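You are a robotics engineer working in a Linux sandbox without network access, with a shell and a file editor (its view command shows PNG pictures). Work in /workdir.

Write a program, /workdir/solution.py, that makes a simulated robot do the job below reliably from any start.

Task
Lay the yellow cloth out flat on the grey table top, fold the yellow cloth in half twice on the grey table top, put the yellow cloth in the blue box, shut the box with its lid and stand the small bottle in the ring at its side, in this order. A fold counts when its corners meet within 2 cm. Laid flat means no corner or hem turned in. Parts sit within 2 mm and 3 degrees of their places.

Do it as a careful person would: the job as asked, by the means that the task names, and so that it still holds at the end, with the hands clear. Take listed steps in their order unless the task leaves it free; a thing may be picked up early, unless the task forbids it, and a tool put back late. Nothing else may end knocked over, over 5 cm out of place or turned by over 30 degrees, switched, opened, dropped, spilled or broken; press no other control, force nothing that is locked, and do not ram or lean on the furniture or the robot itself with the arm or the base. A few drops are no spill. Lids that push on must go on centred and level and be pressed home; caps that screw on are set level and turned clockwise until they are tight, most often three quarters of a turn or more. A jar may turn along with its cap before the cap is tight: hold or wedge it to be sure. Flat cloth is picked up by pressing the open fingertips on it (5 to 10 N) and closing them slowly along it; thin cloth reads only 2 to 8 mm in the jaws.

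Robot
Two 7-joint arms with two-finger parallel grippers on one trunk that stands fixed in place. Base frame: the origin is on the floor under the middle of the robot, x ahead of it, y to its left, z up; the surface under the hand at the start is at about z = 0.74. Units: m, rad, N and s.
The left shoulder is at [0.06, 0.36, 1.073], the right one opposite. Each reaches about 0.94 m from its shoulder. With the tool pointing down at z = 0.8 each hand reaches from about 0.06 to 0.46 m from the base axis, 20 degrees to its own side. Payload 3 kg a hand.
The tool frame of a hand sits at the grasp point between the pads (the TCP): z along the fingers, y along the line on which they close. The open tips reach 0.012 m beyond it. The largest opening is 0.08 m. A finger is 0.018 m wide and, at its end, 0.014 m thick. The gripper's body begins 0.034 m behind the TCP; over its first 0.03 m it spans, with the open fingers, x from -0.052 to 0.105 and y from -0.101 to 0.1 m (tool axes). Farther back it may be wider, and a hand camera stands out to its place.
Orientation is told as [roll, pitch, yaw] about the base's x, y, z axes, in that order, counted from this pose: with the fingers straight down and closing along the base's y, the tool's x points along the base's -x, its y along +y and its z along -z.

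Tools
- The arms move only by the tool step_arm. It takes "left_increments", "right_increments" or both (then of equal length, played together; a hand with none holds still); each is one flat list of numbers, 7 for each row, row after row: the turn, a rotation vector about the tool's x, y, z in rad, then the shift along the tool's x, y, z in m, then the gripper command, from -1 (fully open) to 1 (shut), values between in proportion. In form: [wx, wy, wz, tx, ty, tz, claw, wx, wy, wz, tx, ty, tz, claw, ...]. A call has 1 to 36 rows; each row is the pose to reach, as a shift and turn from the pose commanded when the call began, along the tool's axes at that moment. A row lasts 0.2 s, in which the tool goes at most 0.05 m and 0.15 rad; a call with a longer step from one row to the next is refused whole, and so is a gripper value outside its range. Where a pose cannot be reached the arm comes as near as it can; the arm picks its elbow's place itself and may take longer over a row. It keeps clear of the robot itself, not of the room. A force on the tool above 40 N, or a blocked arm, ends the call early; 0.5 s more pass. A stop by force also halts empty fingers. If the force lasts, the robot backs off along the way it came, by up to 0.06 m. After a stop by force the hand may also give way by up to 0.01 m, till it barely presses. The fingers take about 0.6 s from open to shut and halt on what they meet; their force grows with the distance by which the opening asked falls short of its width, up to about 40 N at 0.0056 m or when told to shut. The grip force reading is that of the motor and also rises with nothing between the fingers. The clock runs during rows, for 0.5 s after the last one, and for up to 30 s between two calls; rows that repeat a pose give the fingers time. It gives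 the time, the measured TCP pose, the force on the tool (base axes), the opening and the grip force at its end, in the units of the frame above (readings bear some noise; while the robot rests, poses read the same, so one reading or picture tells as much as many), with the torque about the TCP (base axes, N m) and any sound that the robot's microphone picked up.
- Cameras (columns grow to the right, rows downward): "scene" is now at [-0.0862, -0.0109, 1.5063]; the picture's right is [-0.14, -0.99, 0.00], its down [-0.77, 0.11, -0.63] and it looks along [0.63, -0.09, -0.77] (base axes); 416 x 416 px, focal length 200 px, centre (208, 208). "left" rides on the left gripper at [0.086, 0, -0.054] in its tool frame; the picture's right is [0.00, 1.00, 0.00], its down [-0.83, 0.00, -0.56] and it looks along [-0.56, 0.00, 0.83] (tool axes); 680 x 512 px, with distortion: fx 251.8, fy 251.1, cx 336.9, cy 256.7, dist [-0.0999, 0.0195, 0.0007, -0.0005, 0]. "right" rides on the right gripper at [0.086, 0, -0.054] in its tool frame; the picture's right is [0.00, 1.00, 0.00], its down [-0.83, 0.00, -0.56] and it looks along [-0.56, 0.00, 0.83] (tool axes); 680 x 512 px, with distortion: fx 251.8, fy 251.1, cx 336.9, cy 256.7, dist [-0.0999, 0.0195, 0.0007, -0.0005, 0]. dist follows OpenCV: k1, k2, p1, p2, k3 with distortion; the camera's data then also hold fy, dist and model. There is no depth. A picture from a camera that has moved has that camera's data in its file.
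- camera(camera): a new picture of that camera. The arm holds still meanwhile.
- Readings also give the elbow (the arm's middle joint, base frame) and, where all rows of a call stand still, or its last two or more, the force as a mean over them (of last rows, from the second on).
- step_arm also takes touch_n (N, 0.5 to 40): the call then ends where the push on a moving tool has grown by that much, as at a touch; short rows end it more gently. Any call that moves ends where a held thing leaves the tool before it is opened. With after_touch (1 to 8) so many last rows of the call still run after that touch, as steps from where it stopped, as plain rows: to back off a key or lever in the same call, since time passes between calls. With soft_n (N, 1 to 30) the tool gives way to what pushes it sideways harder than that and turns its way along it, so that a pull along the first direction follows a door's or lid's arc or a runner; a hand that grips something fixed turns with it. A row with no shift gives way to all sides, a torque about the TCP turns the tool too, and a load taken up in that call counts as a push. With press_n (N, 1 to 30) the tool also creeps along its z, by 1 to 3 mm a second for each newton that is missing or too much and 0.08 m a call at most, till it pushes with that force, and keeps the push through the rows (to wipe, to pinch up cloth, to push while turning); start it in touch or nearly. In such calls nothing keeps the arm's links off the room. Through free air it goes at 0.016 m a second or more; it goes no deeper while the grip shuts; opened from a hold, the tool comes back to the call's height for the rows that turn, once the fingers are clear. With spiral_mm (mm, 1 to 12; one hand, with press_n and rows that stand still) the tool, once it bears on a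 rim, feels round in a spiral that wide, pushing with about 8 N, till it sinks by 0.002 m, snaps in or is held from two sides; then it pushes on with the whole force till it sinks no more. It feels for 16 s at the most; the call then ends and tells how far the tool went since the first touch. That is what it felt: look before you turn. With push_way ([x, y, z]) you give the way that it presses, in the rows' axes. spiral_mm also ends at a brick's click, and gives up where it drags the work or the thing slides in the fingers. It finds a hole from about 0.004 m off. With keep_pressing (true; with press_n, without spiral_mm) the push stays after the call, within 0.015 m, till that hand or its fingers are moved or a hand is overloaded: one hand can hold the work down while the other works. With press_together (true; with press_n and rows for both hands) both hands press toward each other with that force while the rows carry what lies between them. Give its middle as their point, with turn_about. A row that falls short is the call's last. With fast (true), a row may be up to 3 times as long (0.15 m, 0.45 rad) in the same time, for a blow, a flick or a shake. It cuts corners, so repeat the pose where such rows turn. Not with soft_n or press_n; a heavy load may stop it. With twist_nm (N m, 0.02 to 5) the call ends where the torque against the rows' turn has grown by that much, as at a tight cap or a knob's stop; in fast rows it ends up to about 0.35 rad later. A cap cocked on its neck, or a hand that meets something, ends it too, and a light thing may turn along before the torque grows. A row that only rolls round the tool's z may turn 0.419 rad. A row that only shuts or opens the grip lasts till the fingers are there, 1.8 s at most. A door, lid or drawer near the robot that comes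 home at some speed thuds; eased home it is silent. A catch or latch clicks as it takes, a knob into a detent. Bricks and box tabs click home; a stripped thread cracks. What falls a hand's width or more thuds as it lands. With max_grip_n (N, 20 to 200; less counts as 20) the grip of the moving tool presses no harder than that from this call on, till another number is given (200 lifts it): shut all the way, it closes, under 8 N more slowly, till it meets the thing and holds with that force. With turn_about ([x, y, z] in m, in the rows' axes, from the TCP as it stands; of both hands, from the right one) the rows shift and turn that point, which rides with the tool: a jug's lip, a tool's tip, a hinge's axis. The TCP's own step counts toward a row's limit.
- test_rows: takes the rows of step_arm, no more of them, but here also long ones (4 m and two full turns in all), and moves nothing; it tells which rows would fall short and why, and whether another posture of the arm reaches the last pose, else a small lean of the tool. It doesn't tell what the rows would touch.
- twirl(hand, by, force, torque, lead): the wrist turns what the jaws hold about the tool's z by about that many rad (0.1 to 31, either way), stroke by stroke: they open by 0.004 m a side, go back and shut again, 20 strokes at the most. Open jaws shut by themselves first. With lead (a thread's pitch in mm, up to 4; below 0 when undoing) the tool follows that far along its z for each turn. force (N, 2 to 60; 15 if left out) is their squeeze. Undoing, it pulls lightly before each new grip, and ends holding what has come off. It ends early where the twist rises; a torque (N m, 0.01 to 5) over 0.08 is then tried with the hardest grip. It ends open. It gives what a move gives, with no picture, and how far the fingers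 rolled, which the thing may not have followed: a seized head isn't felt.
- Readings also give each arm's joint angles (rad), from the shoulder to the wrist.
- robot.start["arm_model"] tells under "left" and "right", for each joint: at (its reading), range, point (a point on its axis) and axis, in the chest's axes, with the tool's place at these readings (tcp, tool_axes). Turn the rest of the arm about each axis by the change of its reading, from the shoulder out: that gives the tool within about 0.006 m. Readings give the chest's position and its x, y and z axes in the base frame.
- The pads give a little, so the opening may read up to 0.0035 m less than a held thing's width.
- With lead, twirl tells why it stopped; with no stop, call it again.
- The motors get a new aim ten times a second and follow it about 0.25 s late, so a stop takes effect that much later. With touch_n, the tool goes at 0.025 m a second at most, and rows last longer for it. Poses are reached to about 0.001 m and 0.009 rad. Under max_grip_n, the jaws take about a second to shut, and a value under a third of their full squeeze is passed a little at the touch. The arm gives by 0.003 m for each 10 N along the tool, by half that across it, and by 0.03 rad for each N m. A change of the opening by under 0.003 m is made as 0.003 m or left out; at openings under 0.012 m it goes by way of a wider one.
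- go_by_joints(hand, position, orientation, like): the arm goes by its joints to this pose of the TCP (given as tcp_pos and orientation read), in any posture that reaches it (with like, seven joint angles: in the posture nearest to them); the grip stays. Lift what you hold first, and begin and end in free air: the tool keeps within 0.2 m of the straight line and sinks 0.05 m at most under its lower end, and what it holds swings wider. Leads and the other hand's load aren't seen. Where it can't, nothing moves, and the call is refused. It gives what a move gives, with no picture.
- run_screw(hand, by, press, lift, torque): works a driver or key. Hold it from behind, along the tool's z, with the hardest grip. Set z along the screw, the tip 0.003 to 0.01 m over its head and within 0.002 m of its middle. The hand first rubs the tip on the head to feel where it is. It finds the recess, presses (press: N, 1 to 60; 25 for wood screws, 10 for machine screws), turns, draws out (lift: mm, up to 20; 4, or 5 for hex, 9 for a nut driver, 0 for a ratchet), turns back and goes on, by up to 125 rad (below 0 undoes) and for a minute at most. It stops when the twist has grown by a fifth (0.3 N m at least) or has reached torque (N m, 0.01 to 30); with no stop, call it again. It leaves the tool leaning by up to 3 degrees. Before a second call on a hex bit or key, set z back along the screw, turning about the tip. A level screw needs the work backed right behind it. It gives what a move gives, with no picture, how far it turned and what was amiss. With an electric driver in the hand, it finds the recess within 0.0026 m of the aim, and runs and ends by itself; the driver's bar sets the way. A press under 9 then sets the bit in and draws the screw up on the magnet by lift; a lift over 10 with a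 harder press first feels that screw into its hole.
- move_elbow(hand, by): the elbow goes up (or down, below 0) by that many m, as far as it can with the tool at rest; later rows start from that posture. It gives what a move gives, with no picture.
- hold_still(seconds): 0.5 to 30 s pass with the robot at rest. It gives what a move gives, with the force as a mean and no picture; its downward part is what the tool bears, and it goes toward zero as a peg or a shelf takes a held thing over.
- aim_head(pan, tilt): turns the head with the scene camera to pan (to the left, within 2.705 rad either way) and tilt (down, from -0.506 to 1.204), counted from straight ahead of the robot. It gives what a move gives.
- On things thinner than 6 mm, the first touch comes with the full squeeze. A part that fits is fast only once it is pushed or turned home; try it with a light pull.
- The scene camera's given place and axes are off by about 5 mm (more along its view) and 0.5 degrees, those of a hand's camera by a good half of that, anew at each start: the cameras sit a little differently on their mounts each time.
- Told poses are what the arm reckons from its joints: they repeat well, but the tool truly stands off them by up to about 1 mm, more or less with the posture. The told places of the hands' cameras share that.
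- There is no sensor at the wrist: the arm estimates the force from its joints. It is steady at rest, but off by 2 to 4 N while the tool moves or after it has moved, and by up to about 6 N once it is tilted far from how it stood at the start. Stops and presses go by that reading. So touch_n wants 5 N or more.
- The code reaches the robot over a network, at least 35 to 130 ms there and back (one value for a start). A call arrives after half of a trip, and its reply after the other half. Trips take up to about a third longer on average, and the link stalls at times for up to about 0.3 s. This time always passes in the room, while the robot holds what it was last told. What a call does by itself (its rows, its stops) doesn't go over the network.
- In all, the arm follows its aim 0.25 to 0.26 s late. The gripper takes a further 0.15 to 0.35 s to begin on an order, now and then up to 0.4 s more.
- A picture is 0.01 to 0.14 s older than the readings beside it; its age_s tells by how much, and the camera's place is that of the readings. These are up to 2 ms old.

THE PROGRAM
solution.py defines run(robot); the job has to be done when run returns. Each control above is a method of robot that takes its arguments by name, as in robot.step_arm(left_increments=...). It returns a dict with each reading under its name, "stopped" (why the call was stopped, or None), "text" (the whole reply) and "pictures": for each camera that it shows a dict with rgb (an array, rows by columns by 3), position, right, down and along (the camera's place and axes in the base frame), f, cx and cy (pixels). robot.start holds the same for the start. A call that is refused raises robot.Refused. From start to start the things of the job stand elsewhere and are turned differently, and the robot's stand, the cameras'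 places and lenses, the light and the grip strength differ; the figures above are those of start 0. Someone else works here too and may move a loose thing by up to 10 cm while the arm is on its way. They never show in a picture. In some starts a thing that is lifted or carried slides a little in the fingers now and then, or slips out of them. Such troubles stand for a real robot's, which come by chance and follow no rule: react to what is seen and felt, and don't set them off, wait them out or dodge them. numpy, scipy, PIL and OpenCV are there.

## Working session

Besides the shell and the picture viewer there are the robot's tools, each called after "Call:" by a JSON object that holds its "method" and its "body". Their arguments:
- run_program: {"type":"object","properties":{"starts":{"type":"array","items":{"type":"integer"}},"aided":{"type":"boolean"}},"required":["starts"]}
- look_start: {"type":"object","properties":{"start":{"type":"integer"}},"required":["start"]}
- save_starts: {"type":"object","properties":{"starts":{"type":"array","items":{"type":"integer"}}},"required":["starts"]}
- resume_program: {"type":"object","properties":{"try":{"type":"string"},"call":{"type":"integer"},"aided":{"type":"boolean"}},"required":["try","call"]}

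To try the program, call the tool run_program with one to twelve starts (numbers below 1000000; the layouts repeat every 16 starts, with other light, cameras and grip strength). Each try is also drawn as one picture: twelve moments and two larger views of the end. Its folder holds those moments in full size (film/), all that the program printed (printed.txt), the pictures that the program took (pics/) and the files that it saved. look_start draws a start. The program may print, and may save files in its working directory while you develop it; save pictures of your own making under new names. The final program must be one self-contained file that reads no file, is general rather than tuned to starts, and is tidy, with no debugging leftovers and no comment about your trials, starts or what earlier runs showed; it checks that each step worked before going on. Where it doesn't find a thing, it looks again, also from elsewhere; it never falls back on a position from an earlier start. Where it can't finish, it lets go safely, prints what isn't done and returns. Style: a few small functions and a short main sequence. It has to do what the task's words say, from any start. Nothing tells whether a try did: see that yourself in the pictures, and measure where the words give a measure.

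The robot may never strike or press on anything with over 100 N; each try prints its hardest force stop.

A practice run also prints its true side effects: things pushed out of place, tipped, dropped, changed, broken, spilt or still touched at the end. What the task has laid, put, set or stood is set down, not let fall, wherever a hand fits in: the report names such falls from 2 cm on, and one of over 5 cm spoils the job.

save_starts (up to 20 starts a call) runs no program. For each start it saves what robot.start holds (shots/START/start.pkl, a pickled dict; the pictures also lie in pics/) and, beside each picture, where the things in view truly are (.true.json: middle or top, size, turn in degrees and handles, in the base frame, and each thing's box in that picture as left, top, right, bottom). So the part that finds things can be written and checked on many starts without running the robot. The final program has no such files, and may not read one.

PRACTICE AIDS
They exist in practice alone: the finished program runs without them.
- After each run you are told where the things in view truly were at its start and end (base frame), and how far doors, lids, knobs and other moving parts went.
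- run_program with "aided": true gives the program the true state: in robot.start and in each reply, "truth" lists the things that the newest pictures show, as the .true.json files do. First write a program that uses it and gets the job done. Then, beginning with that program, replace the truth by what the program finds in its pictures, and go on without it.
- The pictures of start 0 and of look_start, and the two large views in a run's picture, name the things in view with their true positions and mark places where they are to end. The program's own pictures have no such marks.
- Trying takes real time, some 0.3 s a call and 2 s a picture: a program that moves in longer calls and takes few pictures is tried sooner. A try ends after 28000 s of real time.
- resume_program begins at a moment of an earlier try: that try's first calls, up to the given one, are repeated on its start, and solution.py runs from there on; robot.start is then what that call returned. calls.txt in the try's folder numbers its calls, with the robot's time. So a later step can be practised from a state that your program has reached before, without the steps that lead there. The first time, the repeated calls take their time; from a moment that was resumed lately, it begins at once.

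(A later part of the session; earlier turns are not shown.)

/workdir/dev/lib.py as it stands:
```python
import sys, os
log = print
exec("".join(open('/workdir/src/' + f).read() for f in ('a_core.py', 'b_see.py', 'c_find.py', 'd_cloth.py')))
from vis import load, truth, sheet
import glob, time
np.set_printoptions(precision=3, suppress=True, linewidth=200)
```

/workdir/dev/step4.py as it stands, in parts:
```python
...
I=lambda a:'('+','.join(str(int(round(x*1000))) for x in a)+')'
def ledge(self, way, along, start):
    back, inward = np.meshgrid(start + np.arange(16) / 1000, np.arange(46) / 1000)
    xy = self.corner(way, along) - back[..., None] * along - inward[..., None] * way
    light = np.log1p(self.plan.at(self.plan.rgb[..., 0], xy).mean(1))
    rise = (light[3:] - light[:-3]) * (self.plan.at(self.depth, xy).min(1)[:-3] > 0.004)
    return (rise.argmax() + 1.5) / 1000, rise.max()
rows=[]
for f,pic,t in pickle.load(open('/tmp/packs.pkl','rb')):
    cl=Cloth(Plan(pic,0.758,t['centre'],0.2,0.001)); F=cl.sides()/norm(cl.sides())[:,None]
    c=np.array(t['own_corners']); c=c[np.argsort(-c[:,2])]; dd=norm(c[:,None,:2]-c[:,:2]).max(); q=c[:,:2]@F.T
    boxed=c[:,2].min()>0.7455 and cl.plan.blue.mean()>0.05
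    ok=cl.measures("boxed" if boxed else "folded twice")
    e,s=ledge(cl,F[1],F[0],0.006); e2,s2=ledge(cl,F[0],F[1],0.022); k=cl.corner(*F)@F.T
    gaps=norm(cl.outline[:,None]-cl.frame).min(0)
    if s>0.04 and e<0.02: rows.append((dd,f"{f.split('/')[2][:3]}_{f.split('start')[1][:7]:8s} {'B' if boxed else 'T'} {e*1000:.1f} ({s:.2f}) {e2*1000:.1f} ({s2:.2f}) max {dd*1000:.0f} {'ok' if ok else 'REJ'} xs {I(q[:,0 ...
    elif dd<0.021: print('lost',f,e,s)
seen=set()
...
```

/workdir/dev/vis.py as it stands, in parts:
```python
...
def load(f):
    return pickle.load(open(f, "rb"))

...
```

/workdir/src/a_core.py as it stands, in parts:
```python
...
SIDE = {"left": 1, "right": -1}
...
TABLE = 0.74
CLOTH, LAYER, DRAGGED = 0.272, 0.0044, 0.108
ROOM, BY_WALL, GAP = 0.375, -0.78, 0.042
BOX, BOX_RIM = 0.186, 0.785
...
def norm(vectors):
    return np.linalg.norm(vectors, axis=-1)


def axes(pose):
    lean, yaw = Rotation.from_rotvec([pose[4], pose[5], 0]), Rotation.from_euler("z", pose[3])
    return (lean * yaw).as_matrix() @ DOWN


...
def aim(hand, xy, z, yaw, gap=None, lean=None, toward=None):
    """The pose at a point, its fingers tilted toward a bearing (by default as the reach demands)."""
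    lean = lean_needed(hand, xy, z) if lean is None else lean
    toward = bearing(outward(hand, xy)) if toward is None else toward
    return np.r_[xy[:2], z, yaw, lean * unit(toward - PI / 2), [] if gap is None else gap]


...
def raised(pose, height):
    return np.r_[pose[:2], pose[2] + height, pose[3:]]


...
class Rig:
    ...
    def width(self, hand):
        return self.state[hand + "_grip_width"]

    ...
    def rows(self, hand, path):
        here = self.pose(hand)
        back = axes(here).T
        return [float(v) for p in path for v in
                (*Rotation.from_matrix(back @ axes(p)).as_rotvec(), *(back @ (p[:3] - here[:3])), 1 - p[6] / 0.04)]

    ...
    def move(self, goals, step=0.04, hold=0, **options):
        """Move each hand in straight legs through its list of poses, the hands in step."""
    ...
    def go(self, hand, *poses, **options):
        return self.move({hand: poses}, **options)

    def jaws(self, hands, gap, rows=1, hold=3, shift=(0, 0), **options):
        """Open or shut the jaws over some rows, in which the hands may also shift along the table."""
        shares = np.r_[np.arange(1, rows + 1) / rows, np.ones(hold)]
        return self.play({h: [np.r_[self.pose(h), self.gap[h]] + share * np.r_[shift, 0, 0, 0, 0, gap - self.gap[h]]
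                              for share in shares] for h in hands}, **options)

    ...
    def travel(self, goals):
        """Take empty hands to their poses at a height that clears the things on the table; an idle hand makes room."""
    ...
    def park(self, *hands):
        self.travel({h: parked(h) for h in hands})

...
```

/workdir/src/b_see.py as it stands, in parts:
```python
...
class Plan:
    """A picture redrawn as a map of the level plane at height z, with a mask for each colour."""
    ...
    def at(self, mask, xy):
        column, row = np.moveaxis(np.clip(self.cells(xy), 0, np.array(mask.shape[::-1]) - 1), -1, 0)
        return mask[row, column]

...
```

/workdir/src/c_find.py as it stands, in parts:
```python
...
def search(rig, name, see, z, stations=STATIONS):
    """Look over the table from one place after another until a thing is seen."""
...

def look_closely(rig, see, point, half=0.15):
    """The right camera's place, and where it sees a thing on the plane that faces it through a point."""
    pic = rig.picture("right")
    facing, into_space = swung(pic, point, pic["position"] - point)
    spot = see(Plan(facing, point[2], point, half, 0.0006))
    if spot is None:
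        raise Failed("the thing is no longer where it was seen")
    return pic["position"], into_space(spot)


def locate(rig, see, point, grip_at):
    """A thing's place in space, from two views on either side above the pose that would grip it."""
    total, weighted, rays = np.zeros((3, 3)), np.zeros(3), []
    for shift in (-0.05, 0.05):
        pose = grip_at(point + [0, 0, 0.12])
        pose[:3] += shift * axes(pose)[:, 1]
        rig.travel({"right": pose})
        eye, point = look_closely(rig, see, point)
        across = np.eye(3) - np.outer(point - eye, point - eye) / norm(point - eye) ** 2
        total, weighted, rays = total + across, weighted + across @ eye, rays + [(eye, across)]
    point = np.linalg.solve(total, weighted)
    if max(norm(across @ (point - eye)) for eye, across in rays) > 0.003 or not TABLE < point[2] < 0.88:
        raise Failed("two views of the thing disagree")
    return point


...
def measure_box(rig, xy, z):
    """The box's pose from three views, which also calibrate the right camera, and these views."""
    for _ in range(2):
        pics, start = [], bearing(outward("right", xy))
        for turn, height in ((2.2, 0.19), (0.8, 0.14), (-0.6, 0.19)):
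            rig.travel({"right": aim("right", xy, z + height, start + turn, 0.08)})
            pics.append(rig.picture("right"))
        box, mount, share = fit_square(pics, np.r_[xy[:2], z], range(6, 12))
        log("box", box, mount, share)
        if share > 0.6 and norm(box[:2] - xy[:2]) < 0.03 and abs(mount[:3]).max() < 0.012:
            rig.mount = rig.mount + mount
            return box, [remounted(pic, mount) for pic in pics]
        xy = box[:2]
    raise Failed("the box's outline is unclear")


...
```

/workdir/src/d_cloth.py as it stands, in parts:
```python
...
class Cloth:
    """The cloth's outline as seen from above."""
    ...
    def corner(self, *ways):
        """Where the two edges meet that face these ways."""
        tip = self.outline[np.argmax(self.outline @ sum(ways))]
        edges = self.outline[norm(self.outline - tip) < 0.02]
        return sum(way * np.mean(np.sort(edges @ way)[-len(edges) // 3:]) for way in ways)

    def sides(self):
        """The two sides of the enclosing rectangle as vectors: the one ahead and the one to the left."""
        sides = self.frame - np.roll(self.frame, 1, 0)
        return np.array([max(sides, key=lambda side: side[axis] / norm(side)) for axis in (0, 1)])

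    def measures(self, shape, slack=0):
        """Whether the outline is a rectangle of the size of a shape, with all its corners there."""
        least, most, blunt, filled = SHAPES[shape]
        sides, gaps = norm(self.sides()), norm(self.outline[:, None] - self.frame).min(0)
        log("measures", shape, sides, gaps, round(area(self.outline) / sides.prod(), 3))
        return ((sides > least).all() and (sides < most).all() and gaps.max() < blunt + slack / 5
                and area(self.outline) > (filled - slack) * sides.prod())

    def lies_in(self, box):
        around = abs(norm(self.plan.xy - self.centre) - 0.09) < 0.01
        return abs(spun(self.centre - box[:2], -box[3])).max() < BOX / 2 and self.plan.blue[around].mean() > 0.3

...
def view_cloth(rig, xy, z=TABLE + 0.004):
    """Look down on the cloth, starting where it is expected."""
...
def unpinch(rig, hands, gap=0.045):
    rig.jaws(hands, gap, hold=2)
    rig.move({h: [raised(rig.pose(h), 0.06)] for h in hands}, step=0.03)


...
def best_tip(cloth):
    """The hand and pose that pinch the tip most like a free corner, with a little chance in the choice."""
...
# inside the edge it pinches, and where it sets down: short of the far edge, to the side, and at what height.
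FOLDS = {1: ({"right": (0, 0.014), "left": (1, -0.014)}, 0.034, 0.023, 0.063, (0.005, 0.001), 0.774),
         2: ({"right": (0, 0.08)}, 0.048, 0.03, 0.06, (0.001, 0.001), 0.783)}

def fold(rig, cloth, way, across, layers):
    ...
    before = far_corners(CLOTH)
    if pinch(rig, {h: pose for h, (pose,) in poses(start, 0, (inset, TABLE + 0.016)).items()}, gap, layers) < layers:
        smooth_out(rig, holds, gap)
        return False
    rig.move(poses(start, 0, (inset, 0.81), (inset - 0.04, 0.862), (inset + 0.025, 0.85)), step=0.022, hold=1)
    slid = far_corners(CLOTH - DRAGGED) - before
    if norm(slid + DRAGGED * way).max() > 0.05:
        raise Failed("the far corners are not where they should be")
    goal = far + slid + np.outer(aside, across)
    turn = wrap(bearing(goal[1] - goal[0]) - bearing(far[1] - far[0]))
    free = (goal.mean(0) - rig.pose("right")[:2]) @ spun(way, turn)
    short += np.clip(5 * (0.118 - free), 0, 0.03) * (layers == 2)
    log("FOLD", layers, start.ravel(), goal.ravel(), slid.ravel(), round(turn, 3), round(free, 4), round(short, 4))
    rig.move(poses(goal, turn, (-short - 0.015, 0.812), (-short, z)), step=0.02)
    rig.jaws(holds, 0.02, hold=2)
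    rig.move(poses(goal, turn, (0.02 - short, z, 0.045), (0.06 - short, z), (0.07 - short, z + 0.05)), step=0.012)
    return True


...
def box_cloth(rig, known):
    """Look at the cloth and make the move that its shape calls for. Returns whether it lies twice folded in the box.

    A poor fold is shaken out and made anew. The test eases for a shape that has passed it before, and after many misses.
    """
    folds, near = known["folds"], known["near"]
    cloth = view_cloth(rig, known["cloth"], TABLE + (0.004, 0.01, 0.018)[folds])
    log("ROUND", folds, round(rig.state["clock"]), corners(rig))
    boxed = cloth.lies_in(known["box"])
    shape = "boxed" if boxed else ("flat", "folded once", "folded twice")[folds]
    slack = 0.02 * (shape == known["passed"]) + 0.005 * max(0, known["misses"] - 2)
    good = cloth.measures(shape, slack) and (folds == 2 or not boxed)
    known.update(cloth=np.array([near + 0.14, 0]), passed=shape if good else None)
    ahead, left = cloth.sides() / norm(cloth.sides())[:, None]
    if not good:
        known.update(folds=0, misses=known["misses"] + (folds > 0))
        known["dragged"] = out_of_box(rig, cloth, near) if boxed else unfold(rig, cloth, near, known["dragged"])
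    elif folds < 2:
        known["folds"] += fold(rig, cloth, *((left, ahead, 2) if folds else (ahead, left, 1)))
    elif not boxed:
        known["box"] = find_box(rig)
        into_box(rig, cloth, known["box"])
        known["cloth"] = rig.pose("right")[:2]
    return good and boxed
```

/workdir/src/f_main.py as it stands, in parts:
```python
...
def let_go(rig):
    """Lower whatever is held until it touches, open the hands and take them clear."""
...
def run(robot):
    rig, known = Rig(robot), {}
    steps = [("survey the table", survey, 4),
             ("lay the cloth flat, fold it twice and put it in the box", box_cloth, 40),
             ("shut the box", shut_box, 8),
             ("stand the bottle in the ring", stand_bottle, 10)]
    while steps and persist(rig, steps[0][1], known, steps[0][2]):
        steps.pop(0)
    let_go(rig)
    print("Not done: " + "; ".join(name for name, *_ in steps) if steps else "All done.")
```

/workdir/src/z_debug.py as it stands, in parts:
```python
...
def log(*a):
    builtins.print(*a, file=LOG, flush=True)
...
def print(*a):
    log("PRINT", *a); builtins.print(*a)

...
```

View /workdir/runs/112_start15/film.png

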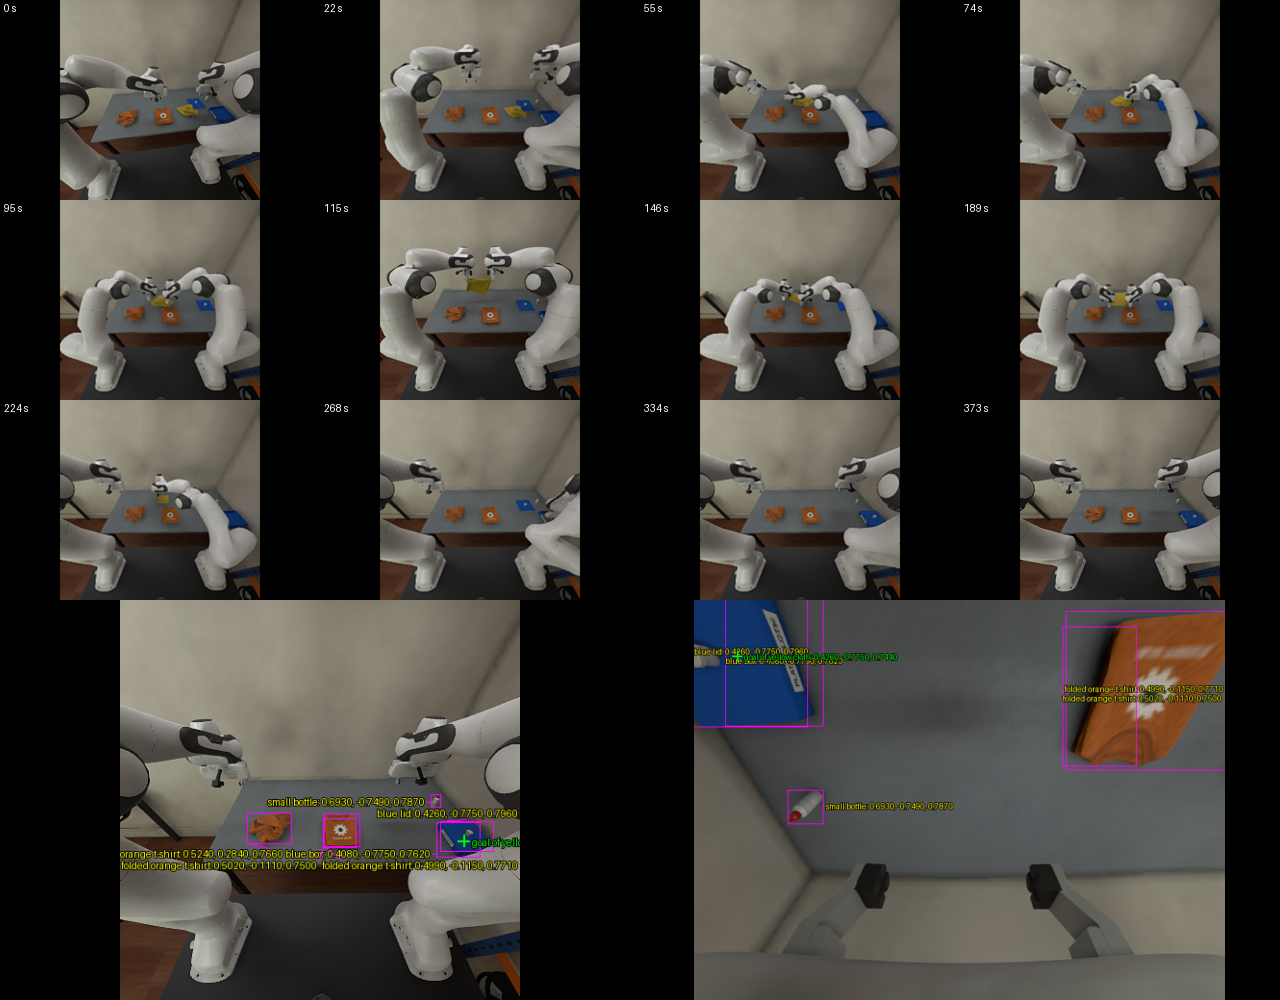

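```bash
cd /workdir; sed -n '178,215p' runs/112_start15/log.txt | cut -c1-200; python - <<'E'
import json,glob
for s in (0,15,11):
    for f in glob.glob(f'/workdir/shots/{s}/**/*scene*.true.json',recursive=True):
        d=json.load(open(f)); d=d['things'] if isinstance(d,dict) else d
        print([t for t in d if 'table' in t['name']])
E
```

```text
box [ 0.4269 -0.7753  0.785   0.0163  0.      0.    ] [-0.0004 -0.0004 -0.0001 -0.002   0.002  -0.0011] 0.9225806451612903
t=299.4 pick_up R [ 0.643 -0.572  0.816  0.153  0.003  0.005] F=[0.4, 0.1, -0.8] w=0.0601 gf=0 E=[ 0.28 -0.46  1.29] q=[-0.5  0.6  0.1  1.9 -0.1  0.6 -0.4] 
  shot 35 right pick_up-look_closely [[0.492, -0.721, 0.765], [0.481, -0.692, 0.761], [0.484, -0.696, 0.753], [0.485, -0.688, 0.748]] 0.28
t=302.0 pick_up R [ 0.644 -0.574  0.768  0.153  0.004  0.003] F=[0.4, -0.5, -0.8] w=0.0601 gf=0 E=[ 0.3  -0.47  1.26] q=[-0.5  0.7  0.1  1.9 -0.1  0.6 -0.4] 
  shot 36 right pick_up-look_closely [[0.492, -0.721, 0.765], [0.481, -0.692, 0.761], [0.484, -0.696, 0.753], [0.485, -0.688, 0.748]] 0.28
t=303.9 pick_up R [ 0.644 -0.574  0.768  0.147  0.003 -0.006] F=[0.8, 0.0, -0.5] w=0.0269 gf=43 E=[ 0.3  -0.47  1.26] q=[-0.5  0.7  0.1  1.9 -0.1  0.5 -0.4] 
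  shot 37 right seat_lid-lid_in_hand [[0.492, -0.721, 0.765], [0.481, -0.692, 0.761], [0.484, -0.696, 0.753], [0.485, -0.688, 0.748]] 0.28
lid [ 0.6442 -0.575   0.7486  0.0063  0.0028 -0.0026] 0.892741935483871
t=308.4 seat_lid R [ 0.427 -0.775  0.833  0.159 -0.005  0.003] F=[0.9, 0.0, -2.2] w=0.0269 gf=43 E=[ 0.2  -0.51  1.33] q=[-0.8  0.4 -0.   2.2  0.   0.5 -1. ] 
  shot 38 right seat_lid-lid_in_hand [[0.492, -0.721, 0.765], [0.481, -0.692, 0.761], [0.484, -0.696, 0.753], [0.485, -0.688, 0.748]] 0.28
lid [ 0.4275 -0.7759  0.8139  0.0199 -0.0019  0.0039] 0.8661290322580645
t=309.2 lower R [ 0.427 -0.774  0.817  0.159 -0.004 -0.008] F=[0.7, -0.1, -1.4] w=0.0269 gf=43 E=[ 0.2  -0.52  1.32] q=[-0.9  0.4  0.   2.2 -0.   0.5 -1. ] 
t=311.5 lower R [ 0.426 -0.774  0.807  0.154  0.001 -0.002] F=[0.6, -0.3, -0.4] w=0.0269 gf=43 E=[ 0.2  -0.52  1.32] q=[-0.9  0.5  0.   2.2 -0.   0.5 -1. ] STOP stopped in row 9 (right hand): the forc
high -0.00014859979661174805
t=313.5 release R [ 0.426 -0.774  0.807  0.152  0.    -0.002] F=[0.5, 0.0, -0.3] w=0.0548 gf=0 E=[ 0.2  -0.52  1.32] q=[-0.9  0.5  0.   2.2 -0.   0.5 -1. ] 
t=314.7 release R [ 0.426 -0.774  0.877  0.152  0.    -0.002] F=[1.4, -1.1, -1.5] w=0.0548 gf=0 E=[ 0.17 -0.49  1.35] q=[-0.9  0.3  0.   2.2 -0.   0.6 -1. ] 
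t=315.4 locate R [ 0.426 -0.774  0.899  0.152  0.002 -0.002] F=[0.5, -0.2, -1.7] w=0.0548 gf=0 E=[ 0.17 -0.48  1.36] q=[-0.9  0.3  0.   2.2 -0.   0.7 -1. ] 
t=316.7 locate R [ 0.419 -0.799  0.914 -0.11  -0.002 -0.003] F=[0.2, -0.1, -0.9] w=0.0588 gf=0 E=[ 0.16 -0.49  1.36] q=[-0.9  0.3 -0.   2.2  0.   0.7 -0.8] STOP stopped in row 4 (right hand): the forc
PRINT shut_box: stopped in row 4 (right hand): the force on the tool passed its limit at 40 N (the readings are from after the stop)
t=319.0 park L [ 0.549  0.42   1.05   0.003 -0.002 -0.002] F=[-0.9, 1.5, 0.2] w=0.0798 gf=0 E=[0.1  0.37 1.4 ] q=[-0.  -0.1 -0.1  2.3 -0.   1.  -0.1] R [ 0.548 -0.419  1.051  0.     0.004 -0.001] F=[1
t=320.6 search R [ 0.57  -0.55   1.12   0.007  0.     0.246] F=[-0.3, -0.1, -1.7] w=0.0777 gf=0 E=[ 0.17 -0.4   1.38] q=[-0.5  0.1  0.2  1.8 -0.1  1.5 -0.3] 
  shot 39 right find-search [[0.492, -0.721, 0.765], [0.481, -0.692, 0.761], [0.484, -0.696, 0.753], [0.485, -0.688, 0.748]] 0.28
t=323.1 locate R [ 0.425 -0.8    0.932 -0.333 -0.003  0.043] F=[0.2, -0.3, -0.4] w=0.0617 gf=0 E=[ 0.16 -0.48  1.36] q=[-0.9  0.3 -0.   2.1 -0.   0.8 -0.5] STOP stopped in row 10 (right hand): the for
PRINT shut_box: stopped in row 10 (right hand): the force on the tool passed its limit at 41 N (the readings are from after the stop)
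t=326.2 park L [ 0.55   0.42   1.05   0.003 -0.002 -0.002] F=[0.3, 2.0, 1.3] w=0.0798 gf=0 E=[0.1  0.37 1.4 ] q=[-0.  -0.1 -0.1  2.3 -0.   1.  -0.1] R [ 0.55  -0.422  1.053 -0.002  0.001 -0.   ] F=[-0
t=328.3 search R [ 0.571 -0.548  1.12   0.002  0.008  0.246] F=[-0.1, -0.4, -0.9] w=0.0798 gf=0 E=[ 0.17 -0.4   1.38] q=[-0.5  0.1  0.2  1.8 -0.1  1.5 -0.3] 
  shot 40 right find-search [[0.492, -0.721, 0.765], [0.481, -0.692, 0.761], [0.484, -0.696, 0.753], [0.485, -0.688, 0.748]] 0.28
t=330.9 locate R [ 0.426 -0.801  0.931 -0.33  -0.014  0.036] F=[0.2, 3.6, 2.5] w=0.0617 gf=0 E=[ 0.16 -0.48  1.36] q=[-0.9  0.3  0.   2.1 -0.1  0.8 -0.5] STOP stopped in row 10 (right hand): the force
PRINT shut_box: stopped in row 10 (right hand): the force on the tool passed its limit at 61 N (the readings are from after the stop)
t=334.0 park L [ 0.55   0.419  1.05   0.003 -0.002 -0.002] F=[0.2, 1.6, 0.3] w=0.0798 gf=0 E=[0.1  0.37 1.4 ] q=[-0.  -0.1 -0.1  2.3 -0.   1.  -0.1] R [ 0.548 -0.423  1.056  0.009  0.014 -0.005] F=[0.
t=335.3 search R [ 0.57  -0.551  1.119 -0.     0.002  0.25 ] F=[0.0, -1.5, 0.1] w=0.0777 gf=0 E=[ 0.17 -0.4   1.38] q=[-0.6  0.1  0.2  1.8 -0.1  1.5 -0.3] 
  shot 41 right find-search [[0.492, -0.721, 0.765], [0.481, -0.692, 0.761], [0.484, -0.696, 0.753], [0.485, -0.688, 0.748]] 0.28
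t=337.9 locate R [ 0.424 -0.8    0.93  -0.332  0.     0.038] F=[0.9, 2.8, 1.3] w=0.0598 gf=0 E=[ 0.16 -0.49  1.36] q=[-0.9  0.3  0.   2.1 -0.1  0.8 -0.5] STOP stopped in row 10 (right hand): the force
PRINT shut_box: stopped in row 10 (right hand): the force on the tool passed its limit at 50 N (the readings are from after the stop)
t=340.2 park L [ 0.55   0.419  1.05   0.003 -0.002 -0.002] F=[-1.0, 0.5, 0.6] w=0.0798 gf=0 E=[0.1  0.37 1.4 ] q=[-0.  -0.1 -0.1  2.3 -0.   1.  -0.1] R [ 0.548 -0.42   1.053 -0.    -0.    -0.002] F=[0
t=343.8 search R [ 0.57  -0.549  1.121 -0.002 -0.002  0.244] F=[-0.1, 0.2, -0.5] w=0.0777 gf=0 E=[ 0.17 -0.39  1.38] q=[-0.2  0.1 -0.1  1.8 -0.1  1.5 -0.3] 
  shot 42 right find-search [[0.492, -0.721, 0.765], [0.481, -0.692, 0.761], [0.484, -0.696, 0.753], [0.485, -0.688, 0.748]] 0.28
t=346.3 locate R [ 0.426 -0.8    0.934 -0.329 -0.02   0.044] F=[1.3, -0.5, -1.3] w=0.0617 gf=0 E=[ 0.18 -0.46  1.36] q=[-0.5  0.3 -0.4  2.1  0.1  0.8 -0.6] STOP stopped in row 10 (right hand): the for
[{'name': 'grey table top', 'top': [0.597, -0.203, 0.74], 'size': [1.477, 0.69], 'yaw': 90.0}]
[{'name': 'grey table top', 'top': [0.647, -0.153, 0.74], 'size': [1.477, 0.69], 'yaw': 90.0}]
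[{'name': 'grey table top', 'top': [0.597, -0.153, 0.74], 'size': [1.477, 0.69], 'yaw': 90.0}]
```

```bash
cd /workdir; for s in 13 14 15 16 21 23 24; do grep -B2 -E "^PRINT box_cloth" runs/112_start$s/log.txt | grep -v "^--" | sed -E 's/E=\[[^]]*\] q=\[[^]]*\]//g; s/ +/ /g; s/STOP.*/STOP/' | cut -c1-150 | awk -v s=$s '{printf "%s%s", (NR%3==1? s" ":""), (NR%3==0? substr($0,17)"\n" : $0" | ")}'; done
```

```text
13 t=43.3 pinch R [ 0.512 -0.442 0.757 0.52 0.008 -0.004] F=[-3.3, 0.4, 8.7] w=0.0 gf=18  | t=44.1 pinch R [ 0.511 -0.442 0.768 0.52 0.007 -0.002] F=[-3.3, 0.4, 1.8] w=0.0 gf=18  |  the pinch caught no cloth
13 t=73.2 pinch R [ 0.448 -0.488 0.756 0.166 -0.001 -0.005] F=[-4.1, -2.3, 8.6] w=0.0 gf=17  | t=74.0 pinch R [ 0.447 -0.488 0.767 0.166 -0.001 -0.004] F=[-0.1, -1.1, 1.4] w=0.0 gf=18  |  the pinch caught no cloth
13 t=104.8 pinch R [ 0.446 -0.495 0.756 0.222 -0.001 -0.003] F=[-2.2, 0.0, 9.0] w=0.0048 gf=4  | t=105.7 pinch R [ 0.445 -0.495 0.768 0.221 -0.002 -0. ] F=[-1.9, 0.6, 1.3] w=0.0 gf=17 STOP |  what was held left the fingers
14 t=292.5 pinch L [ 0.686 0.083 0.765 0.701 -0.004 -0. ] F=[2.5, 0.3, -1.3] w=0.0036 gf=5  | t=296.3 drag_out L [ 0.726 0.115 1.162 0.084 0. -0.002] F=[-0.2, -0.9, -0.4] w=0.0 gf=33 STOP |  what was held left the fingers
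14 t=355.6 pinch R [ 0.673 -0.054 0.763 0.258 0.011 -0.006] F=[-0.5, 1.5, 9.1] w=0.0 gf=33  | t=356.4 pinch R [ 0.672 -0.056 0.773 0.257 0.004 -0.003] F=[0.0, 0.7, -0.9] w=0.0 gf=33  |  the pinch caught no cloth
14 t=380.5 pinch R [ 0.673 -0.056 0.763 0.241 0.009 -0.009] F=[-0.1, 1.6, 8.3] w=0.0 gf=34  | t=381.3 pinch R [ 0.672 -0.058 0.772 0.239 0.005 -0.004] F=[0.3, 1.1, -1.8] w=0.0 gf=33  |  the pinch caught no cloth
14 t=405.9 pinch R [ 0.673 -0.062 0.762 0.192 0.011 -0.007] F=[-1.4, 1.6, 10.2] w=0.0 gf=33  | t=406.7 pinch R [ 0.673 -0.064 0.771 0.19 0.003 -0.001] F=[0.2, 1.6, -1.6] w=0.0 gf=33  |  the pinch caught no cloth
15 t=79.5 pinch R [ 0.72 -0.155 0.756 -0.082 0.001 -0.009] F=[0.9, 1.6, 8.8] w=0.0 gf=28  | t=80.4 pinch R [ 0.718 -0.156 0.765 -0.082 -0.001 -0.003] F=[0.2, 0.0, -0.9] w=0.0 gf=28 STOP |  what was held left the fingers
16 t=41.1 pinch R [ 0.544 -0.477 0.757 0.363 0.005 -0.008] F=[0.6, -0.4, 8.5] w=0.0 gf=26  | t=41.9 pinch R [ 0.542 -0.478 0.769 0.361 0.005 -0.005] F=[-0.1, -1.7, 0.0] w=0.0 gf=26  |  the pinch caught no cloth
21 t=43.3 pinch R [ 0.598 -0.441 0.77 0.543 -0.002 -0.004] F=[-1.9, -0.1, -1.0] w=0.0047 gf=4  | t=44.9 drag_out R [ 0.6 -0.442 0.949 0.541 0.006 -0.001] F=[-2.1, -0.1, 0.5] w=0.0 gf=28 STOP |  what was held left the fingers
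21 t=77.4 pinch R [ 0.524 -0.497 0.756 -0.133 0.004 -0.01 ] F=[-2.1, 0.7, 8.8] w=0.0049 gf=4  | t=78.3 pinch R [ 0.524 -0.497 0.767 -0.131 0.005 -0.001] F=[-1.9, -0.7, 0.3] w=0.0 gf=27 STOP |  what was held left the fingers
21 t=113.5 pinch R [ 0.524 -0.494 0.756 -0.253 -0.003 -0.002] F=[-2.6, 2.1, 9.3] w=0.0046 gf=5  | t=114.4 pinch R [ 0.522 -0.494 0.768 -0.255 -0.002 0.001] F=[-2.9, 0.5, -1.1] w=0.0 gf=27 STOP |  what was held left the fingers
23 t=47.2 pinch R [ 0.623 -0.49 0.766 0.834 -0.001 -0.001] F=[0.2, -0.2, -2.1] w=0.0046 gf=5  | t=50.7 drag_out R [ 0.674 -0.452 1.164 1.273 -0.006 0.004] F=[0.2, 0.5, -0.2] w=0.0 gf=30 STOP |  what was held left the fingers
23 t=115.2 pinch R [ 0.742 -0.009 0.756 0.927 0.003 -0.002] F=[0.2, 0.9, 9.4] w=0.0 gf=30  | t=116.2 pinch R [ 0.741 -0.01 0.765 0.927 0. 0.004] F=[-0.1, 0.6, 0.3] w=0.0 gf=30 STOP |  what was held left the fingers
24 t=43.0 pinch R [ 0.487 -0.453 0.756 0.042 0.005 0. ] F=[-1.4, 2.4, 8.7] w=0.0 gf=17  | t=43.8 pinch R [ 0.485 -0.453 0.767 0.042 0.005 0.003] F=[-0.4, 0.5, 1.7] w=0.0 gf=18  |  the pinch caught no cloth
24 t=148.6 pinch R [ 0.677 -0.022 0.758 1.986 0.009 -0.009] F=[0.5, 1.3, 9.1] w=0.0 gf=17  | t=149.5 pinch R [ 0.675 -0.023 0.766 1.986 0.006 -0.002] F=[-0.9, 1.3, 1.3] w=0.0 gf=18  |  the pinch caught no cloth
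24 t=1152.6 pinch R [ 0.716 -0.051 0.76 -0.182 0.008 0.004] F=[-1.3, 0.3, 6.7] w=0.0 gf=18  | t=1153.5 pinch R [ 0.714 -0.053 0.771 -0.182 0.001 0.007] F=[-2.2, 1.3, 1.3] w=0.0 gf=17  |  the pinch caught no cloth
24 t=1178.7 pinch R [ 0.718 -0.053 0.761 -0.15 0.004 -0.005] F=[-1.2, 1.7, 8.3] w=0.0 gf=15  | t=1179.5 pinch R [ 0.717 -0.054 0.771 -0.15 -0.002 0. ] F=[-0.9, 0.7, 0.5] w=0.0 gf=15  |  the pinch caught no cloth
24 t=1203.2 pinch R [ 0.723 -0.05 0.761 -0.084 0.003 -0.004] F=[-0.7, 2.1, 9.1] w=0.0 gf=17  | t=1204.0 pinch R [ 0.722 -0.052 0.771 -0.083 -0.002 0. ] F=[-1.3, 0.6, -0.1] w=0.0 gf=17  |  the pinch caught no cloth
```

```bash
cd /workdir; python - <<'E'
import re,glob,collections
C=collections.Counter()
for f in sorted(glob.glob('runs/104_*/log.txt')+glob.glob('runs/112_*/log.txt')+glob.glob('runs/091_*/log.txt')):
    L=[l for l in open(f) if l.startswith('t=') or l.startswith('PRINT')]
    for i,l in enumerate(L[:-4]):
        if ' pinch ' in l and ' pinch ' not in L[i+1]:
            for k,(w,g) in enumerate(re.findall(r'w=([0-9.]+) gf=(\d+)',L[i-1])):
                seq=[]
                for m in L[i-1:i+5]:
                    x=re.findall(r'w=([0-9.]+) gf=(\d+)',m)
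                    if not x: seq.append('FAIL'); break
                    if k<len(x): seq.append('%.1f/%s'%(float(x[k][0])*1000,x[k][1]))
                if float(w)>0.001:
                    C[int(g)<12,'FAIL' in seq]+=1
                    if int(g)<12 and f[5:8]=='112': print(f[5:16],L[i+1].split()[1],*seq)
print(C)
E
```

```text
112_start13 box_cloth: 4.8/4 0.0/17 FAIL
112_start13 drag_out 7.0/8 7.0/8 4.4/22 4.4/22 44.8/0 44.8/0
112_start13 carry_spread 7.0/9 4.8/22 4.4/22 4.4/22 4.4/23 4.4/22
112_start13 carry_spread 5.9/4 5.9/4 5.6/3 5.6/3 5.6/4 5.6/3
112_start13 fold 4.4/7 3.7/5 3.7/6 3.7/5 19.6/0 44.8/0
112_start14 carry_spread 5.3/6 5.0/5 5.0/5 5.0/5 5.0/6 5.0/5
112_start14 carry_spread 5.0/11 4.8/11 4.8/10 4.8/10 4.8/10 4.8/11
112_start14 drag_out 4.1/7 3.6/5 0.0/33 FAIL
112_start14 drag_out 5.5/4 2.9/43 2.2/44 2.2/43 45.4/0 45.4/0
112_start14 carry_spread 7.7/9 7.4/9 7.4/9 7.4/8 7.4/9 7.4/8
112_start14 carry_spread 5.5/8 5.0/8 5.0/7 5.0/8 5.0/7 4.8/6
112_start15 drag_out 7.6/11 6.3/6 6.3/6 6.3/5 45.1/0 45.1/0
112_start15 carry_spread 6.9/9 6.1/7 5.9/6 5.9/6 5.9/6 5.9/6
112_start15 carry_spread 5.0/8 5.0/8 5.0/8 5.0/8 5.0/8 4.8/8
112_start16 carry_spread 6.4/9 4.2/33 4.2/33 4.2/33 4.2/34 4.2/33
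112_start16 carry_spread 6.6/6 5.8/4 5.6/4 5.4/4 3.8/33 3.8/33
112_start16 carry_spread 5.0/9 4.8/8 4.8/8 4.8/8 4.8/8 4.8/8
112_start16 carry_spread 6.1/6 5.6/6 5.6/5 5.4/6 5.4/6 5.4/5
112_start17 carry_spread 6.4/7 5.9/5 5.6/4 5.6/4 5.6/4 5.6/4
112_start17 carry_spread 6.5/7 5.9/4 3.9/37 3.9/36 3.9/37 3.8/36
112_start17 carry_spread 5.5/8 5.1/8 4.9/7 4.9/7 4.9/7 4.9/6
112_start17 drag_out 7.5/8 6.9/6 6.6/5 6.6/4 44.6/0 44.6/0
112_start17 carry_spread 6.4/10 4.6/4 2.9/37 2.9/36 2.9/37 2.9/37
112_start17 carry_spread 5.9/6 5.5/6 5.3/5 5.2/5 5.2/4 5.2/5
112_start17 drag_out 6.5/8 5.7/5 3.5/37 3.6/37 45.1/0 45.1/0
112_start17 carry_spread 6.8/5 3.8/37 3.8/37 3.6/37 3.6/36 3.6/37
112_start17 carry_spread 5.9/6 5.5/5 5.5/5 5.3/4 5.3/4 5.3/5
112_start17 carry_spread 5.3/8 5.2/7 5.1/7 5.1/7 4.9/8 4.9/7
112_start17 drag_out 5.7/4 3.0/37 2.7/37 2.7/37 45.4/0 45.4/0
112_start17 carry_spread 5.9/7 5.5/5 5.5/5 5.5/4 5.5/4 5.3/5
112_start17 carry_spread 6.0/10 4.0/37 4.0/37 4.0/37 4.0/37 3.9/37
112_start17 drag_out 6.5/8 5.7/4 3.5/37 3.6/37 45.2/0 45.2/0
112_start17 carry_spread 6.8/10 6.5/9 6.4/9 6.4/8 6.4/9 6.4/8
112_start17 carry_spread 5.5/8 5.1/7 5.1/7 5.1/7 5.1/7 4.9/6
112_start17 carry_spread 6.0/8 5.5/5 5.5/5 5.3/5 5.3/5 5.3/4
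112_start19 drag_out 5.5/8 4.8/6 4.4/5 4.4/4 44.5/0 44.5/0
112_start19 drag_out 5.5/7 4.8/5 4.2/3 4.2/4 44.3/0 44.3/0
112_start19 carry_spread 6.9/10 4.4/32 4.4/33 4.4/33 4.4/33 4.4/33
112_start21 drag_out 5.2/6 4.7/4 0.0/28 FAIL
112_start21 box_cloth: 4.9/4 0.0/27 FAIL
112_start21 box_cloth: 4.6/5 0.0/27 FAIL
112_start21 carry_spread 4.9/6 4.6/4 4.6/4 2.9/35 2.9/34 2.9/35
112_start23 drag_out 5.3/6 4.6/5 0.0/30 FAIL
112_start23 drag_out 7.1/9 6.2/4 6.2/5 6.2/5 45.3/0 45.3/0
112_start23 carry_spread 6.4/9 5.5/6 5.3/5 5.3/5 5.3/5 5.3/5
112_start23 carry_spread 5.5/8 5.3/7 5.3/7 5.3/7 5.3/7 5.1/6
112_start23 carry_spread 5.5/8 5.3/7 5.1/7 5.1/7 5.1/6 5.1/6
112_start24 drag_out 8.3/10 8.3/11 7.9/10 7.9/9 44.9/0 44.9/0
112_start24 carry_spread 8.3/9 6.3/5 5.9/5 5.9/4 5.9/4 5.9/4
112_start24 carry_spread 7.9/4 7.6/4 7.6/4 7.3/3 7.3/3 7.3/4
112_start24 carry_spread 7.3/11 6.6/10 6.6/10 6.6/10 6.6/9 6.6/10
112_start24 drag_out 7.3/8 2.6/22 2.6/22 2.6/22 45.5/0 45.5/0
112_start24 carry_spread 8.3/9 7.6/9 7.6/9 7.3/8 7.3/8 7.3/8
112_start24 drag_out 8.3/11 7.9/10 7.3/9 7.3/9 45.2/0 45.2/0
112_start24 carry_spread 6.3/6 5.6/4 5.6/4 5.0/3 5.0/3 5.0/3
112_start24 drag_out 7.3/8 6.6/6 5.9/6 5.9/5 45.2/0 45.2/0
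112_start24 carry_spread 5.9/6 4.3/22 4.3/22 4.3/22 4.3/22 4.3/22
112_start24 drag_out 6.3/8 5.0/22 4.6/22 4.6/22 44.6/0 44.6/0
112_start24 carry_spread 6.6/6 5.6/3 5.6/4 5.3/4 5.3/3 5.3/3
112_start24 carry_spread 5.9/6 4.3/22 4.3/22 4.3/22 4.3/22 4.3/22
112_start24 drag_out 7.6/7 6.9/6 6.6/5 6.6/4 44.6/0 44.6/0
112_start24 carry_spread 5.9/9 4.3/22 4.0/22 4.0/22 4.0/22 4.0/22
112_start24 carry_spread 7.3/8 7.3/8 7.3/7 7.3/8 7.3/7 7.3/7
112_start24 carry_spread 7.9/9 7.3/8 7.3/8 7.3/7 7.3/8 7.3/8
112_start24 carry_spread 6.3/3 2.6/22 2.6/22 2.6/22 2.6/22 2.6/22
112_start24 carry_spread 6.9/8 5.6/5 5.6/4 5.6/5 5.6/5 5.3/4
112_start24 carry_spread 6.3/7 5.3/4 5.3/4 5.3/4 5.3/4 5.3/4
Counter({(False, False): 238, (True, False): 123, (True, True): 12, (False, True): 1})
```

```bash
cd /workdir; for r in runs/0[0-7]*; do if grep -q "def pinch" $r/solution.py 2>/dev/null; then echo "$r $(sed -n '/^def pinch/,/^def /p' $r/solution.py | grep -o 'max_grip_n=[0-9a-z]*' | head -1) $(grep ' pinch ' $r/log.txt | grep -oE 'w=0.00[1-9][0-9]* gf=[0-9]+' | sed 's/w=0.00//; s/ gf=/\//' | head -12 | tr '\n' ' ')"; fi; done | awk 'NF>2' | awk 'NR%3==0' | head -40
```

```text
runs/014_start2  27/21 26/19 43/41 42/40 41/41 42/41 66/18 63/16 72/19 68/18 
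runs/015_start0  43/40 42/40 66/15 43/6 45/11 86/23 43/10 52/9 46/13 4/40 41/11 39/40 
runs/015_start2  37/14 34/13 39/41 42/41 39/41 42/41 4/41 4/41 72/19 5/10 67/16 5/10 
runs/022_start7 max_grip_n=40 68/10 65/9 68/10 65/8 
runs/026_start7 max_grip_n=40 77/4 41/25 41/24 49/7 41/24 47/6 32/25 85/18 32/25 83/18 
runs/035_start1 max_grip_n=40 5/17 5/18 4/28 43/29 37/28 4/28 32/28 4/28 3/28 4/28 4/28 3/28 
runs/037_start2 max_grip_n=40 24/35 24/35 
runs/039_start7 max_grip_n=40 86/4 85/4 
runs/042_start7 max_grip_n=40 83/13 68/21 59/6 5/17 
runs/045_start7 max_grip_n=40 41/24 7/6 41/24 59/3 94/25 
runs/048_start7 max_grip_n=40 68/20 5/15 9/25 85/24 
runs/051_start7 max_grip_n=40 74/14 83/24 5/25 83/25 83/24 81/24 
runs/055_start7 max_grip_n=40 67/17 61/17 61/9 34/25 
runs/058_start7 max_grip_n=40 88/25 85/24 
runs/061_start7 max_grip_n=40 92/24 86/23 
runs/064_start7 max_grip_n=40 65/16 52/25 77/12 72/10 47/24 45/25 
runs/067_start7 max_grip_n=40 43/17 47/16 43/16 47/16 83/22 79/22 
runs/070_start7 max_grip_n=40 86/25 85/25 43/25 41/25 43/25 43/26 
runs/073_start7 max_grip_n=40 43/16 47/16 43/16 47/15 76/23 74/22 grep: runs/003_start0/log.txt: No such file or directory
grep: runs/003_start14/log.txt: No such file or directory
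grep: runs/003_start5/log.txt: No such file or directory
grep: runs/003_start6/log.txt: No such file or directory
```

```bash
cd /workdir; for r in runs/01[0-9]* runs/02[0-2]*; do if grep -q "def pinch" $r/solution.py 2>/dev/null; then echo "$r $(grep -o 'max_grip_n=[0-9a-z]*' $r/solution.py | tr '\n' ' ') $(grep -h ' pinch ' $r/log.txt 2>/dev/null | grep -oE 'w=0.00[1-9][0-9]* gf=[0-9]+' | sed 's/w=0.00//; s/ gf=/\//' | head -14 | tr '\n' ' ')"; fi; done | awk 'NF>2' | head -30; grep -m3 -n "pinch" runs/112_start21/calls.txt; sed -n '14,26p' runs/112_start21/calls.txt | cut -c1-200; sed -n '14,24p' runs/112_start21/log.txt | cut -c1-120
```

```text
runs/014_start0  39/40 39/40 39/40 6/19 37/40 3/40 36/40 35/41 
runs/014_start14  46/13 43/11 43/43 41/43 41/43 41/43 36/43 36/43 36/43 36/43 
runs/014_start2  27/21 26/19 43/41 42/40 41/41 42/41 66/18 63/16 72/19 68/18 
runs/014_start5  36/22 34/22 47/22 46/22 46/6 44/5 
runs/014_start7  45/25 43/26 38/25 36/25 
runs/015_start0  43/40 42/40 66/15 43/6 45/11 86/23 43/10 52/9 46/13 4/40 41/11 39/40 41/40 4/40 
runs/015_start13  37/22 41/22 41/22 41/22 41/22 3/22 41/22 41/22 41/22 41/22 41/22 44/22 67/12 41/22 
runs/015_start14  43/42 43/42 38/17 38/17 77/25 5/43 72/23 5/43 31/11 41/26 29/10 41/26 
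runs/015_start2  37/14 34/13 39/41 42/41 39/41 42/41 4/41 4/41 72/19 5/10 67/16 5/10 39/7 5/12 
runs/015_start5  47/22 46/22 7/10 49/22 4/3 47/22 82/10 78/10 68/8 74/14 47/22 44/21 42/22 44/22 
runs/015_start7  65/12 49/26 41/25 41/25 43/25 83/14 43/25 58/7 45/26 41/25 43/25 41/25 41/25 43/25 
runs/022_start7 max_grip_n=40  68/10 65/9 68/10 65/8 
14 21.4 s camera
15 22.8 s step_arm
16 22.9 s camera
17 27.4 s step_arm
18 29.4 s step_arm
19 33.1 s step_arm
20 35.0 s step_arm
21 42.5 s step_arm
22 43.3 s step_arm
23 44.9 s step_arm
24 46.4 s step_arm
25 47.3 s step_arm
26 50.9 s step_arm
  shot 6 right survey-search [[0.525, -0.385, 0.742], [0.553, -0.503, 0.746], [0.616, -0.476, 0.744], [0.629, -0.308, 0.
near 0.618
t=22.8 view_cloth R [ 0.53  -0.378  1.05  -0.002 -0.005  0.   ] F=[-0.3, -1.1, -0.3] w=0.08 gf=0 E=[ 0.08 -0.34  1.4 ] q
  shot 7 right box_cloth-view_cloth [[0.525, -0.385, 0.742], [0.553, -0.503, 0.746], [0.616, -0.476, 0.744], [0.629, -0.
ROUND 0 23 open 0.4 sides [ 69 121 129 129]
measures flat [0.1579 0.2562] [0.0246 0.0398 0.0248 0.0592] 0.751
EDGE inf False False
t=27.4 drag_out L [ 0.62   0.379  1.    -1.568 -0.949 -0.004] F=[1.7, 1.3, 0.3] w=0.08 gf=0 E=[0.23 0.4  1.35] q=[-0.1  
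t=29.4 pinch R [ 0.599 -0.44   0.82   0.541  0.002  0.001] F=[-1.0, -0.8, -0.4] w=0.042 gf=0 E=[ 0.26 -0.42  1.33] q=[-0
t=33.1 pinch R [ 0.598 -0.441  0.761  0.539  0.004  0.003] F=[-1.3, 1.4, 4.9] w=0.042 gf=0 E=[ 0.29 -0.42  1.29] q=[-0.3
t=35.0 pinch R [ 0.599 -0.441  0.76   0.539  0.008  0.005] F=[-3.4, 0.7, 8.2] w=0.0421 gf=1 E=[ 0.29 -0.42  1.29] q=[-0.
```

```bash
cd /workdir; cp -r src src_bak_0915; python - <<'E'
import re
def sub(f,a,b):
    s=open(f).read(); assert a in s,(f,a); open(f,'w').write(s.replace(a,b))
A,C,D,E,F=['src/'+n for n in('a_core.py','c_find.py','d_cloth.py','e_rigid.py','f_main.py')]
sub(A,"1 - p[6] / 0.04)]","max(1 - p[6] / 0.04, -1))]")
sub(C,"""    for shift in (-0.05, 0.05):
        pose = grip_at(point + [0, 0, 0.12])
        pose[:3] += shift * axes(pose)[:, 1]
""","""    for shift in (-0.05, 0.05):
        pose = off_wall(grip_at(point + [0, 0, 0.12]), 0.05)
        pose[:3] += shift * axes(pose)[:, 1]
""")
sub(C,"""aim("right", xy, z + height, start + turn, 0.08)})""","""off_wall(aim("right", xy, z + height, start + turn, 0.08))})""")
sub(C,'''def look_closely(''','''def off_wall(pose, sway=0):
    """A pose for looking, moved to the left until the hand is clear of the wall, even if it sways along its jaws."""
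    body = np.array([(0.105, 0, 0), (-0.03, 0.1 + sway, 0), (-0.03, -0.1 - sway, 0)]) @ axes(pose).T
    return np.r_[pose[0], max(pose[1], WALL - body[:, 1].min()), pose[2:]]


def look_closely(''')
sub(A,"ROOM, BY_WALL, GAP = 0.375, -0.78, 0.042","ROOM, WALL, BY_WALL, GAP = 0.375, -0.88, -0.78, 0.042")
sub(D,"0.063, (0.005, 0.001), 0.774)","0.061, 0.005, 0.774)")
sub(D,"0.06, (0.001, 0.001), 0.783)","0.06, 0.001, 0.783)")
sub(D,"goal = far + slid + np.outer(aside, across)","goal = far + slid + aside * across")
sub(D,"np.clip(5 * (0.118 - free), 0, 0.03)","np.clip(2.5 * (0.1145 - free), 0, 0.025)")
sub(D,'''    def lies_in(self, box):''','''    def ledge(self, way, along, start):
        """How far inside the outline the top layer ends near a corner, where shade turns to light; zero if it does not."""
        back, inward = np.meshgrid(start + np.arange(16) / 1000, np.arange(46) / 1000)
        xy = self.corner(way, along) - back[..., None] * along - inward[..., None] * way
        light = np.log(self.plan.at(self.plan.rgb[..., 0], xy) + 1.0)
        rise = ((light[3:] - light[:-3]) * (self.plan.at(self.depth, xy)[:-3] > 0.004)).mean(1)
        return (rise.argmax() + 1.5) / 1000 * (rise.max() > 0.04)

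    def corners_meet(self, slack):
        """The top layer goes round the others, so it ends a little short on the left; ahead it should be flush."""
        ahead, left = self.sides() / norm(self.sides())[:, None]
        short, back = self.ledge(left, ahead, 0.007), self.ledge(ahead, left, 0.022)
        log("ledges", short, back)
        return slack > 0.035 or 0 < short < 0.016 + slack / 10 and back <= slack / 2

    def lies_in(self, box):''')
sub(D,"good = cloth.measures(shape, slack) and (folds == 2 or not boxed)","good = cloth.measures(shape, slack) and (cloth.corners_meet(slack) if folds == 2 else not boxed)")
sub(F,"box_cloth, 40)","box_cloth, 80)")
E
cd dev; cat > step5.py <<'E'
from lib import *
import lib
lib.log=lambda *a:None
import pickle
rows=[]
for f,pic,t in pickle.load(open('/tmp/packs.pkl','rb')):
    cl=Cloth(Plan(pic,0.758,t['centre'],0.2,0.001)); F=cl.sides()/norm(cl.sides())[:,None]
    c=np.array(t['own_corners']); dd=norm(c[:,None,:2]-c[:,:2]).max()
    boxed=c[:,2].min()>0.7455 and cl.plan.blue.mean()>0.05
    rows.append((round(dd*1000),'BT'[not boxed],cl.measures("boxed" if boxed else "folded twice"),cl.corners_meet(0),round(cl.ledge(F[1],F[0],0.007)*1000,1),round(cl.ledge(F[0],F[1],0.022)*1000,1)))
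rows=sorted(set(rows))
print('accepted',[f'{r[0]}{r[1]}' for r in rows if r[2] and r[3]])
print('rej by ledge',[f'{r[0]}{r[1]}:{r[4]},{r[5]}' for r in rows if r[2] and not r[3]])
print('rej by shape only',[f'{r[0]}{r[1]}' for r in rows if not r[2] and r[3]])
E
python step5.py
cat > e35.py <<'E'

def run(robot):
    g = Rig(robot); known = {}
    g.park(*SIDE); xy = search(g, "cloth", see_cloth, TABLE)
    for n in range(6):
        try:
            c = view_cloth(g, xy); xy = c.centre
            h, p, way = best_tip(c); poses = {h: p}; force = 9
            g.travel({h: np.r_[p[:2], 0.82, p[3:6], GAP]})
            g.move({h: [np.r_[p[:2], 0.76, p[3:6]]]}, step=0.004, touch_n=10)
            g.jaws(poses, GAP, hold=6, press_n=force)
            g.jaws(poses, 0, rows=3, hold=1, press_n=force, max_grip_n=40)
            say = lambda t: log("RES", n, t, g.width(h), g.state[h + "_grip_force"], g.state["clock"])
            say("first")
            for k in [(n + i) % 3 for i in range(3)]:
                if g.state[h + "_grip_force"] > 14: break
                if k == 0: g.jaws(poses, 0, hold=2, max_grip_n=200); say("max200")
                if k == 1: g.gap[h] = 0.001; g.jaws(poses, 0.001, hold=3); say("1mm"); g.jaws(poses, 0, hold=3); say("1mm-0")
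                if k == 2: g.jaws(poses, 0, hold=2, max_grip_n=25); say("max25")
            g.go(h, raised(g.pose(h), 0.1)); say("lifted")
            g.go(h, raised(g.pose(h), -0.08)); unpinch(g, [h])
        except Failed as why:
            log("RES", why); let_go(g)
E
cd ..; ./build.sh dev/e35.py
```

```text
accepted ['12T', '12T', '13B', '13T', '13T', '14B', '14T', '15B', '15B', '16B', '16B', '16T', '16T', '17B', '17B', '17T', '17T', '18B', '18T', '18T', '19B', '20T', '22B', '22T', '25B', '28B', '30B', '34B', '44B', '53B']
rej by ledge ['17T:16.5,0.0', '18T:12.5,5.5', '21T:15.5,6.5', '21T:16.5,5.5', '22T:21.5,0.0', '23T:14.5,8.5', '23T:18.5,0.0', '23T:20.5,0.0', '25B:16.5,0.0', '25T:0.0,5.5', '26B:19.5,4.5', '27B:24.5,0.0', '29T:25.5,0.0', '31T:21.5,0.0', '35B:0.0,0.0', '43B:0.0,0.0', '52B:0.0,0.0', '55B:0.0,0.0']
rej by shape only ['18T', '18T', '23T', '28T', '31T', '31T', '38T', '55T']
```

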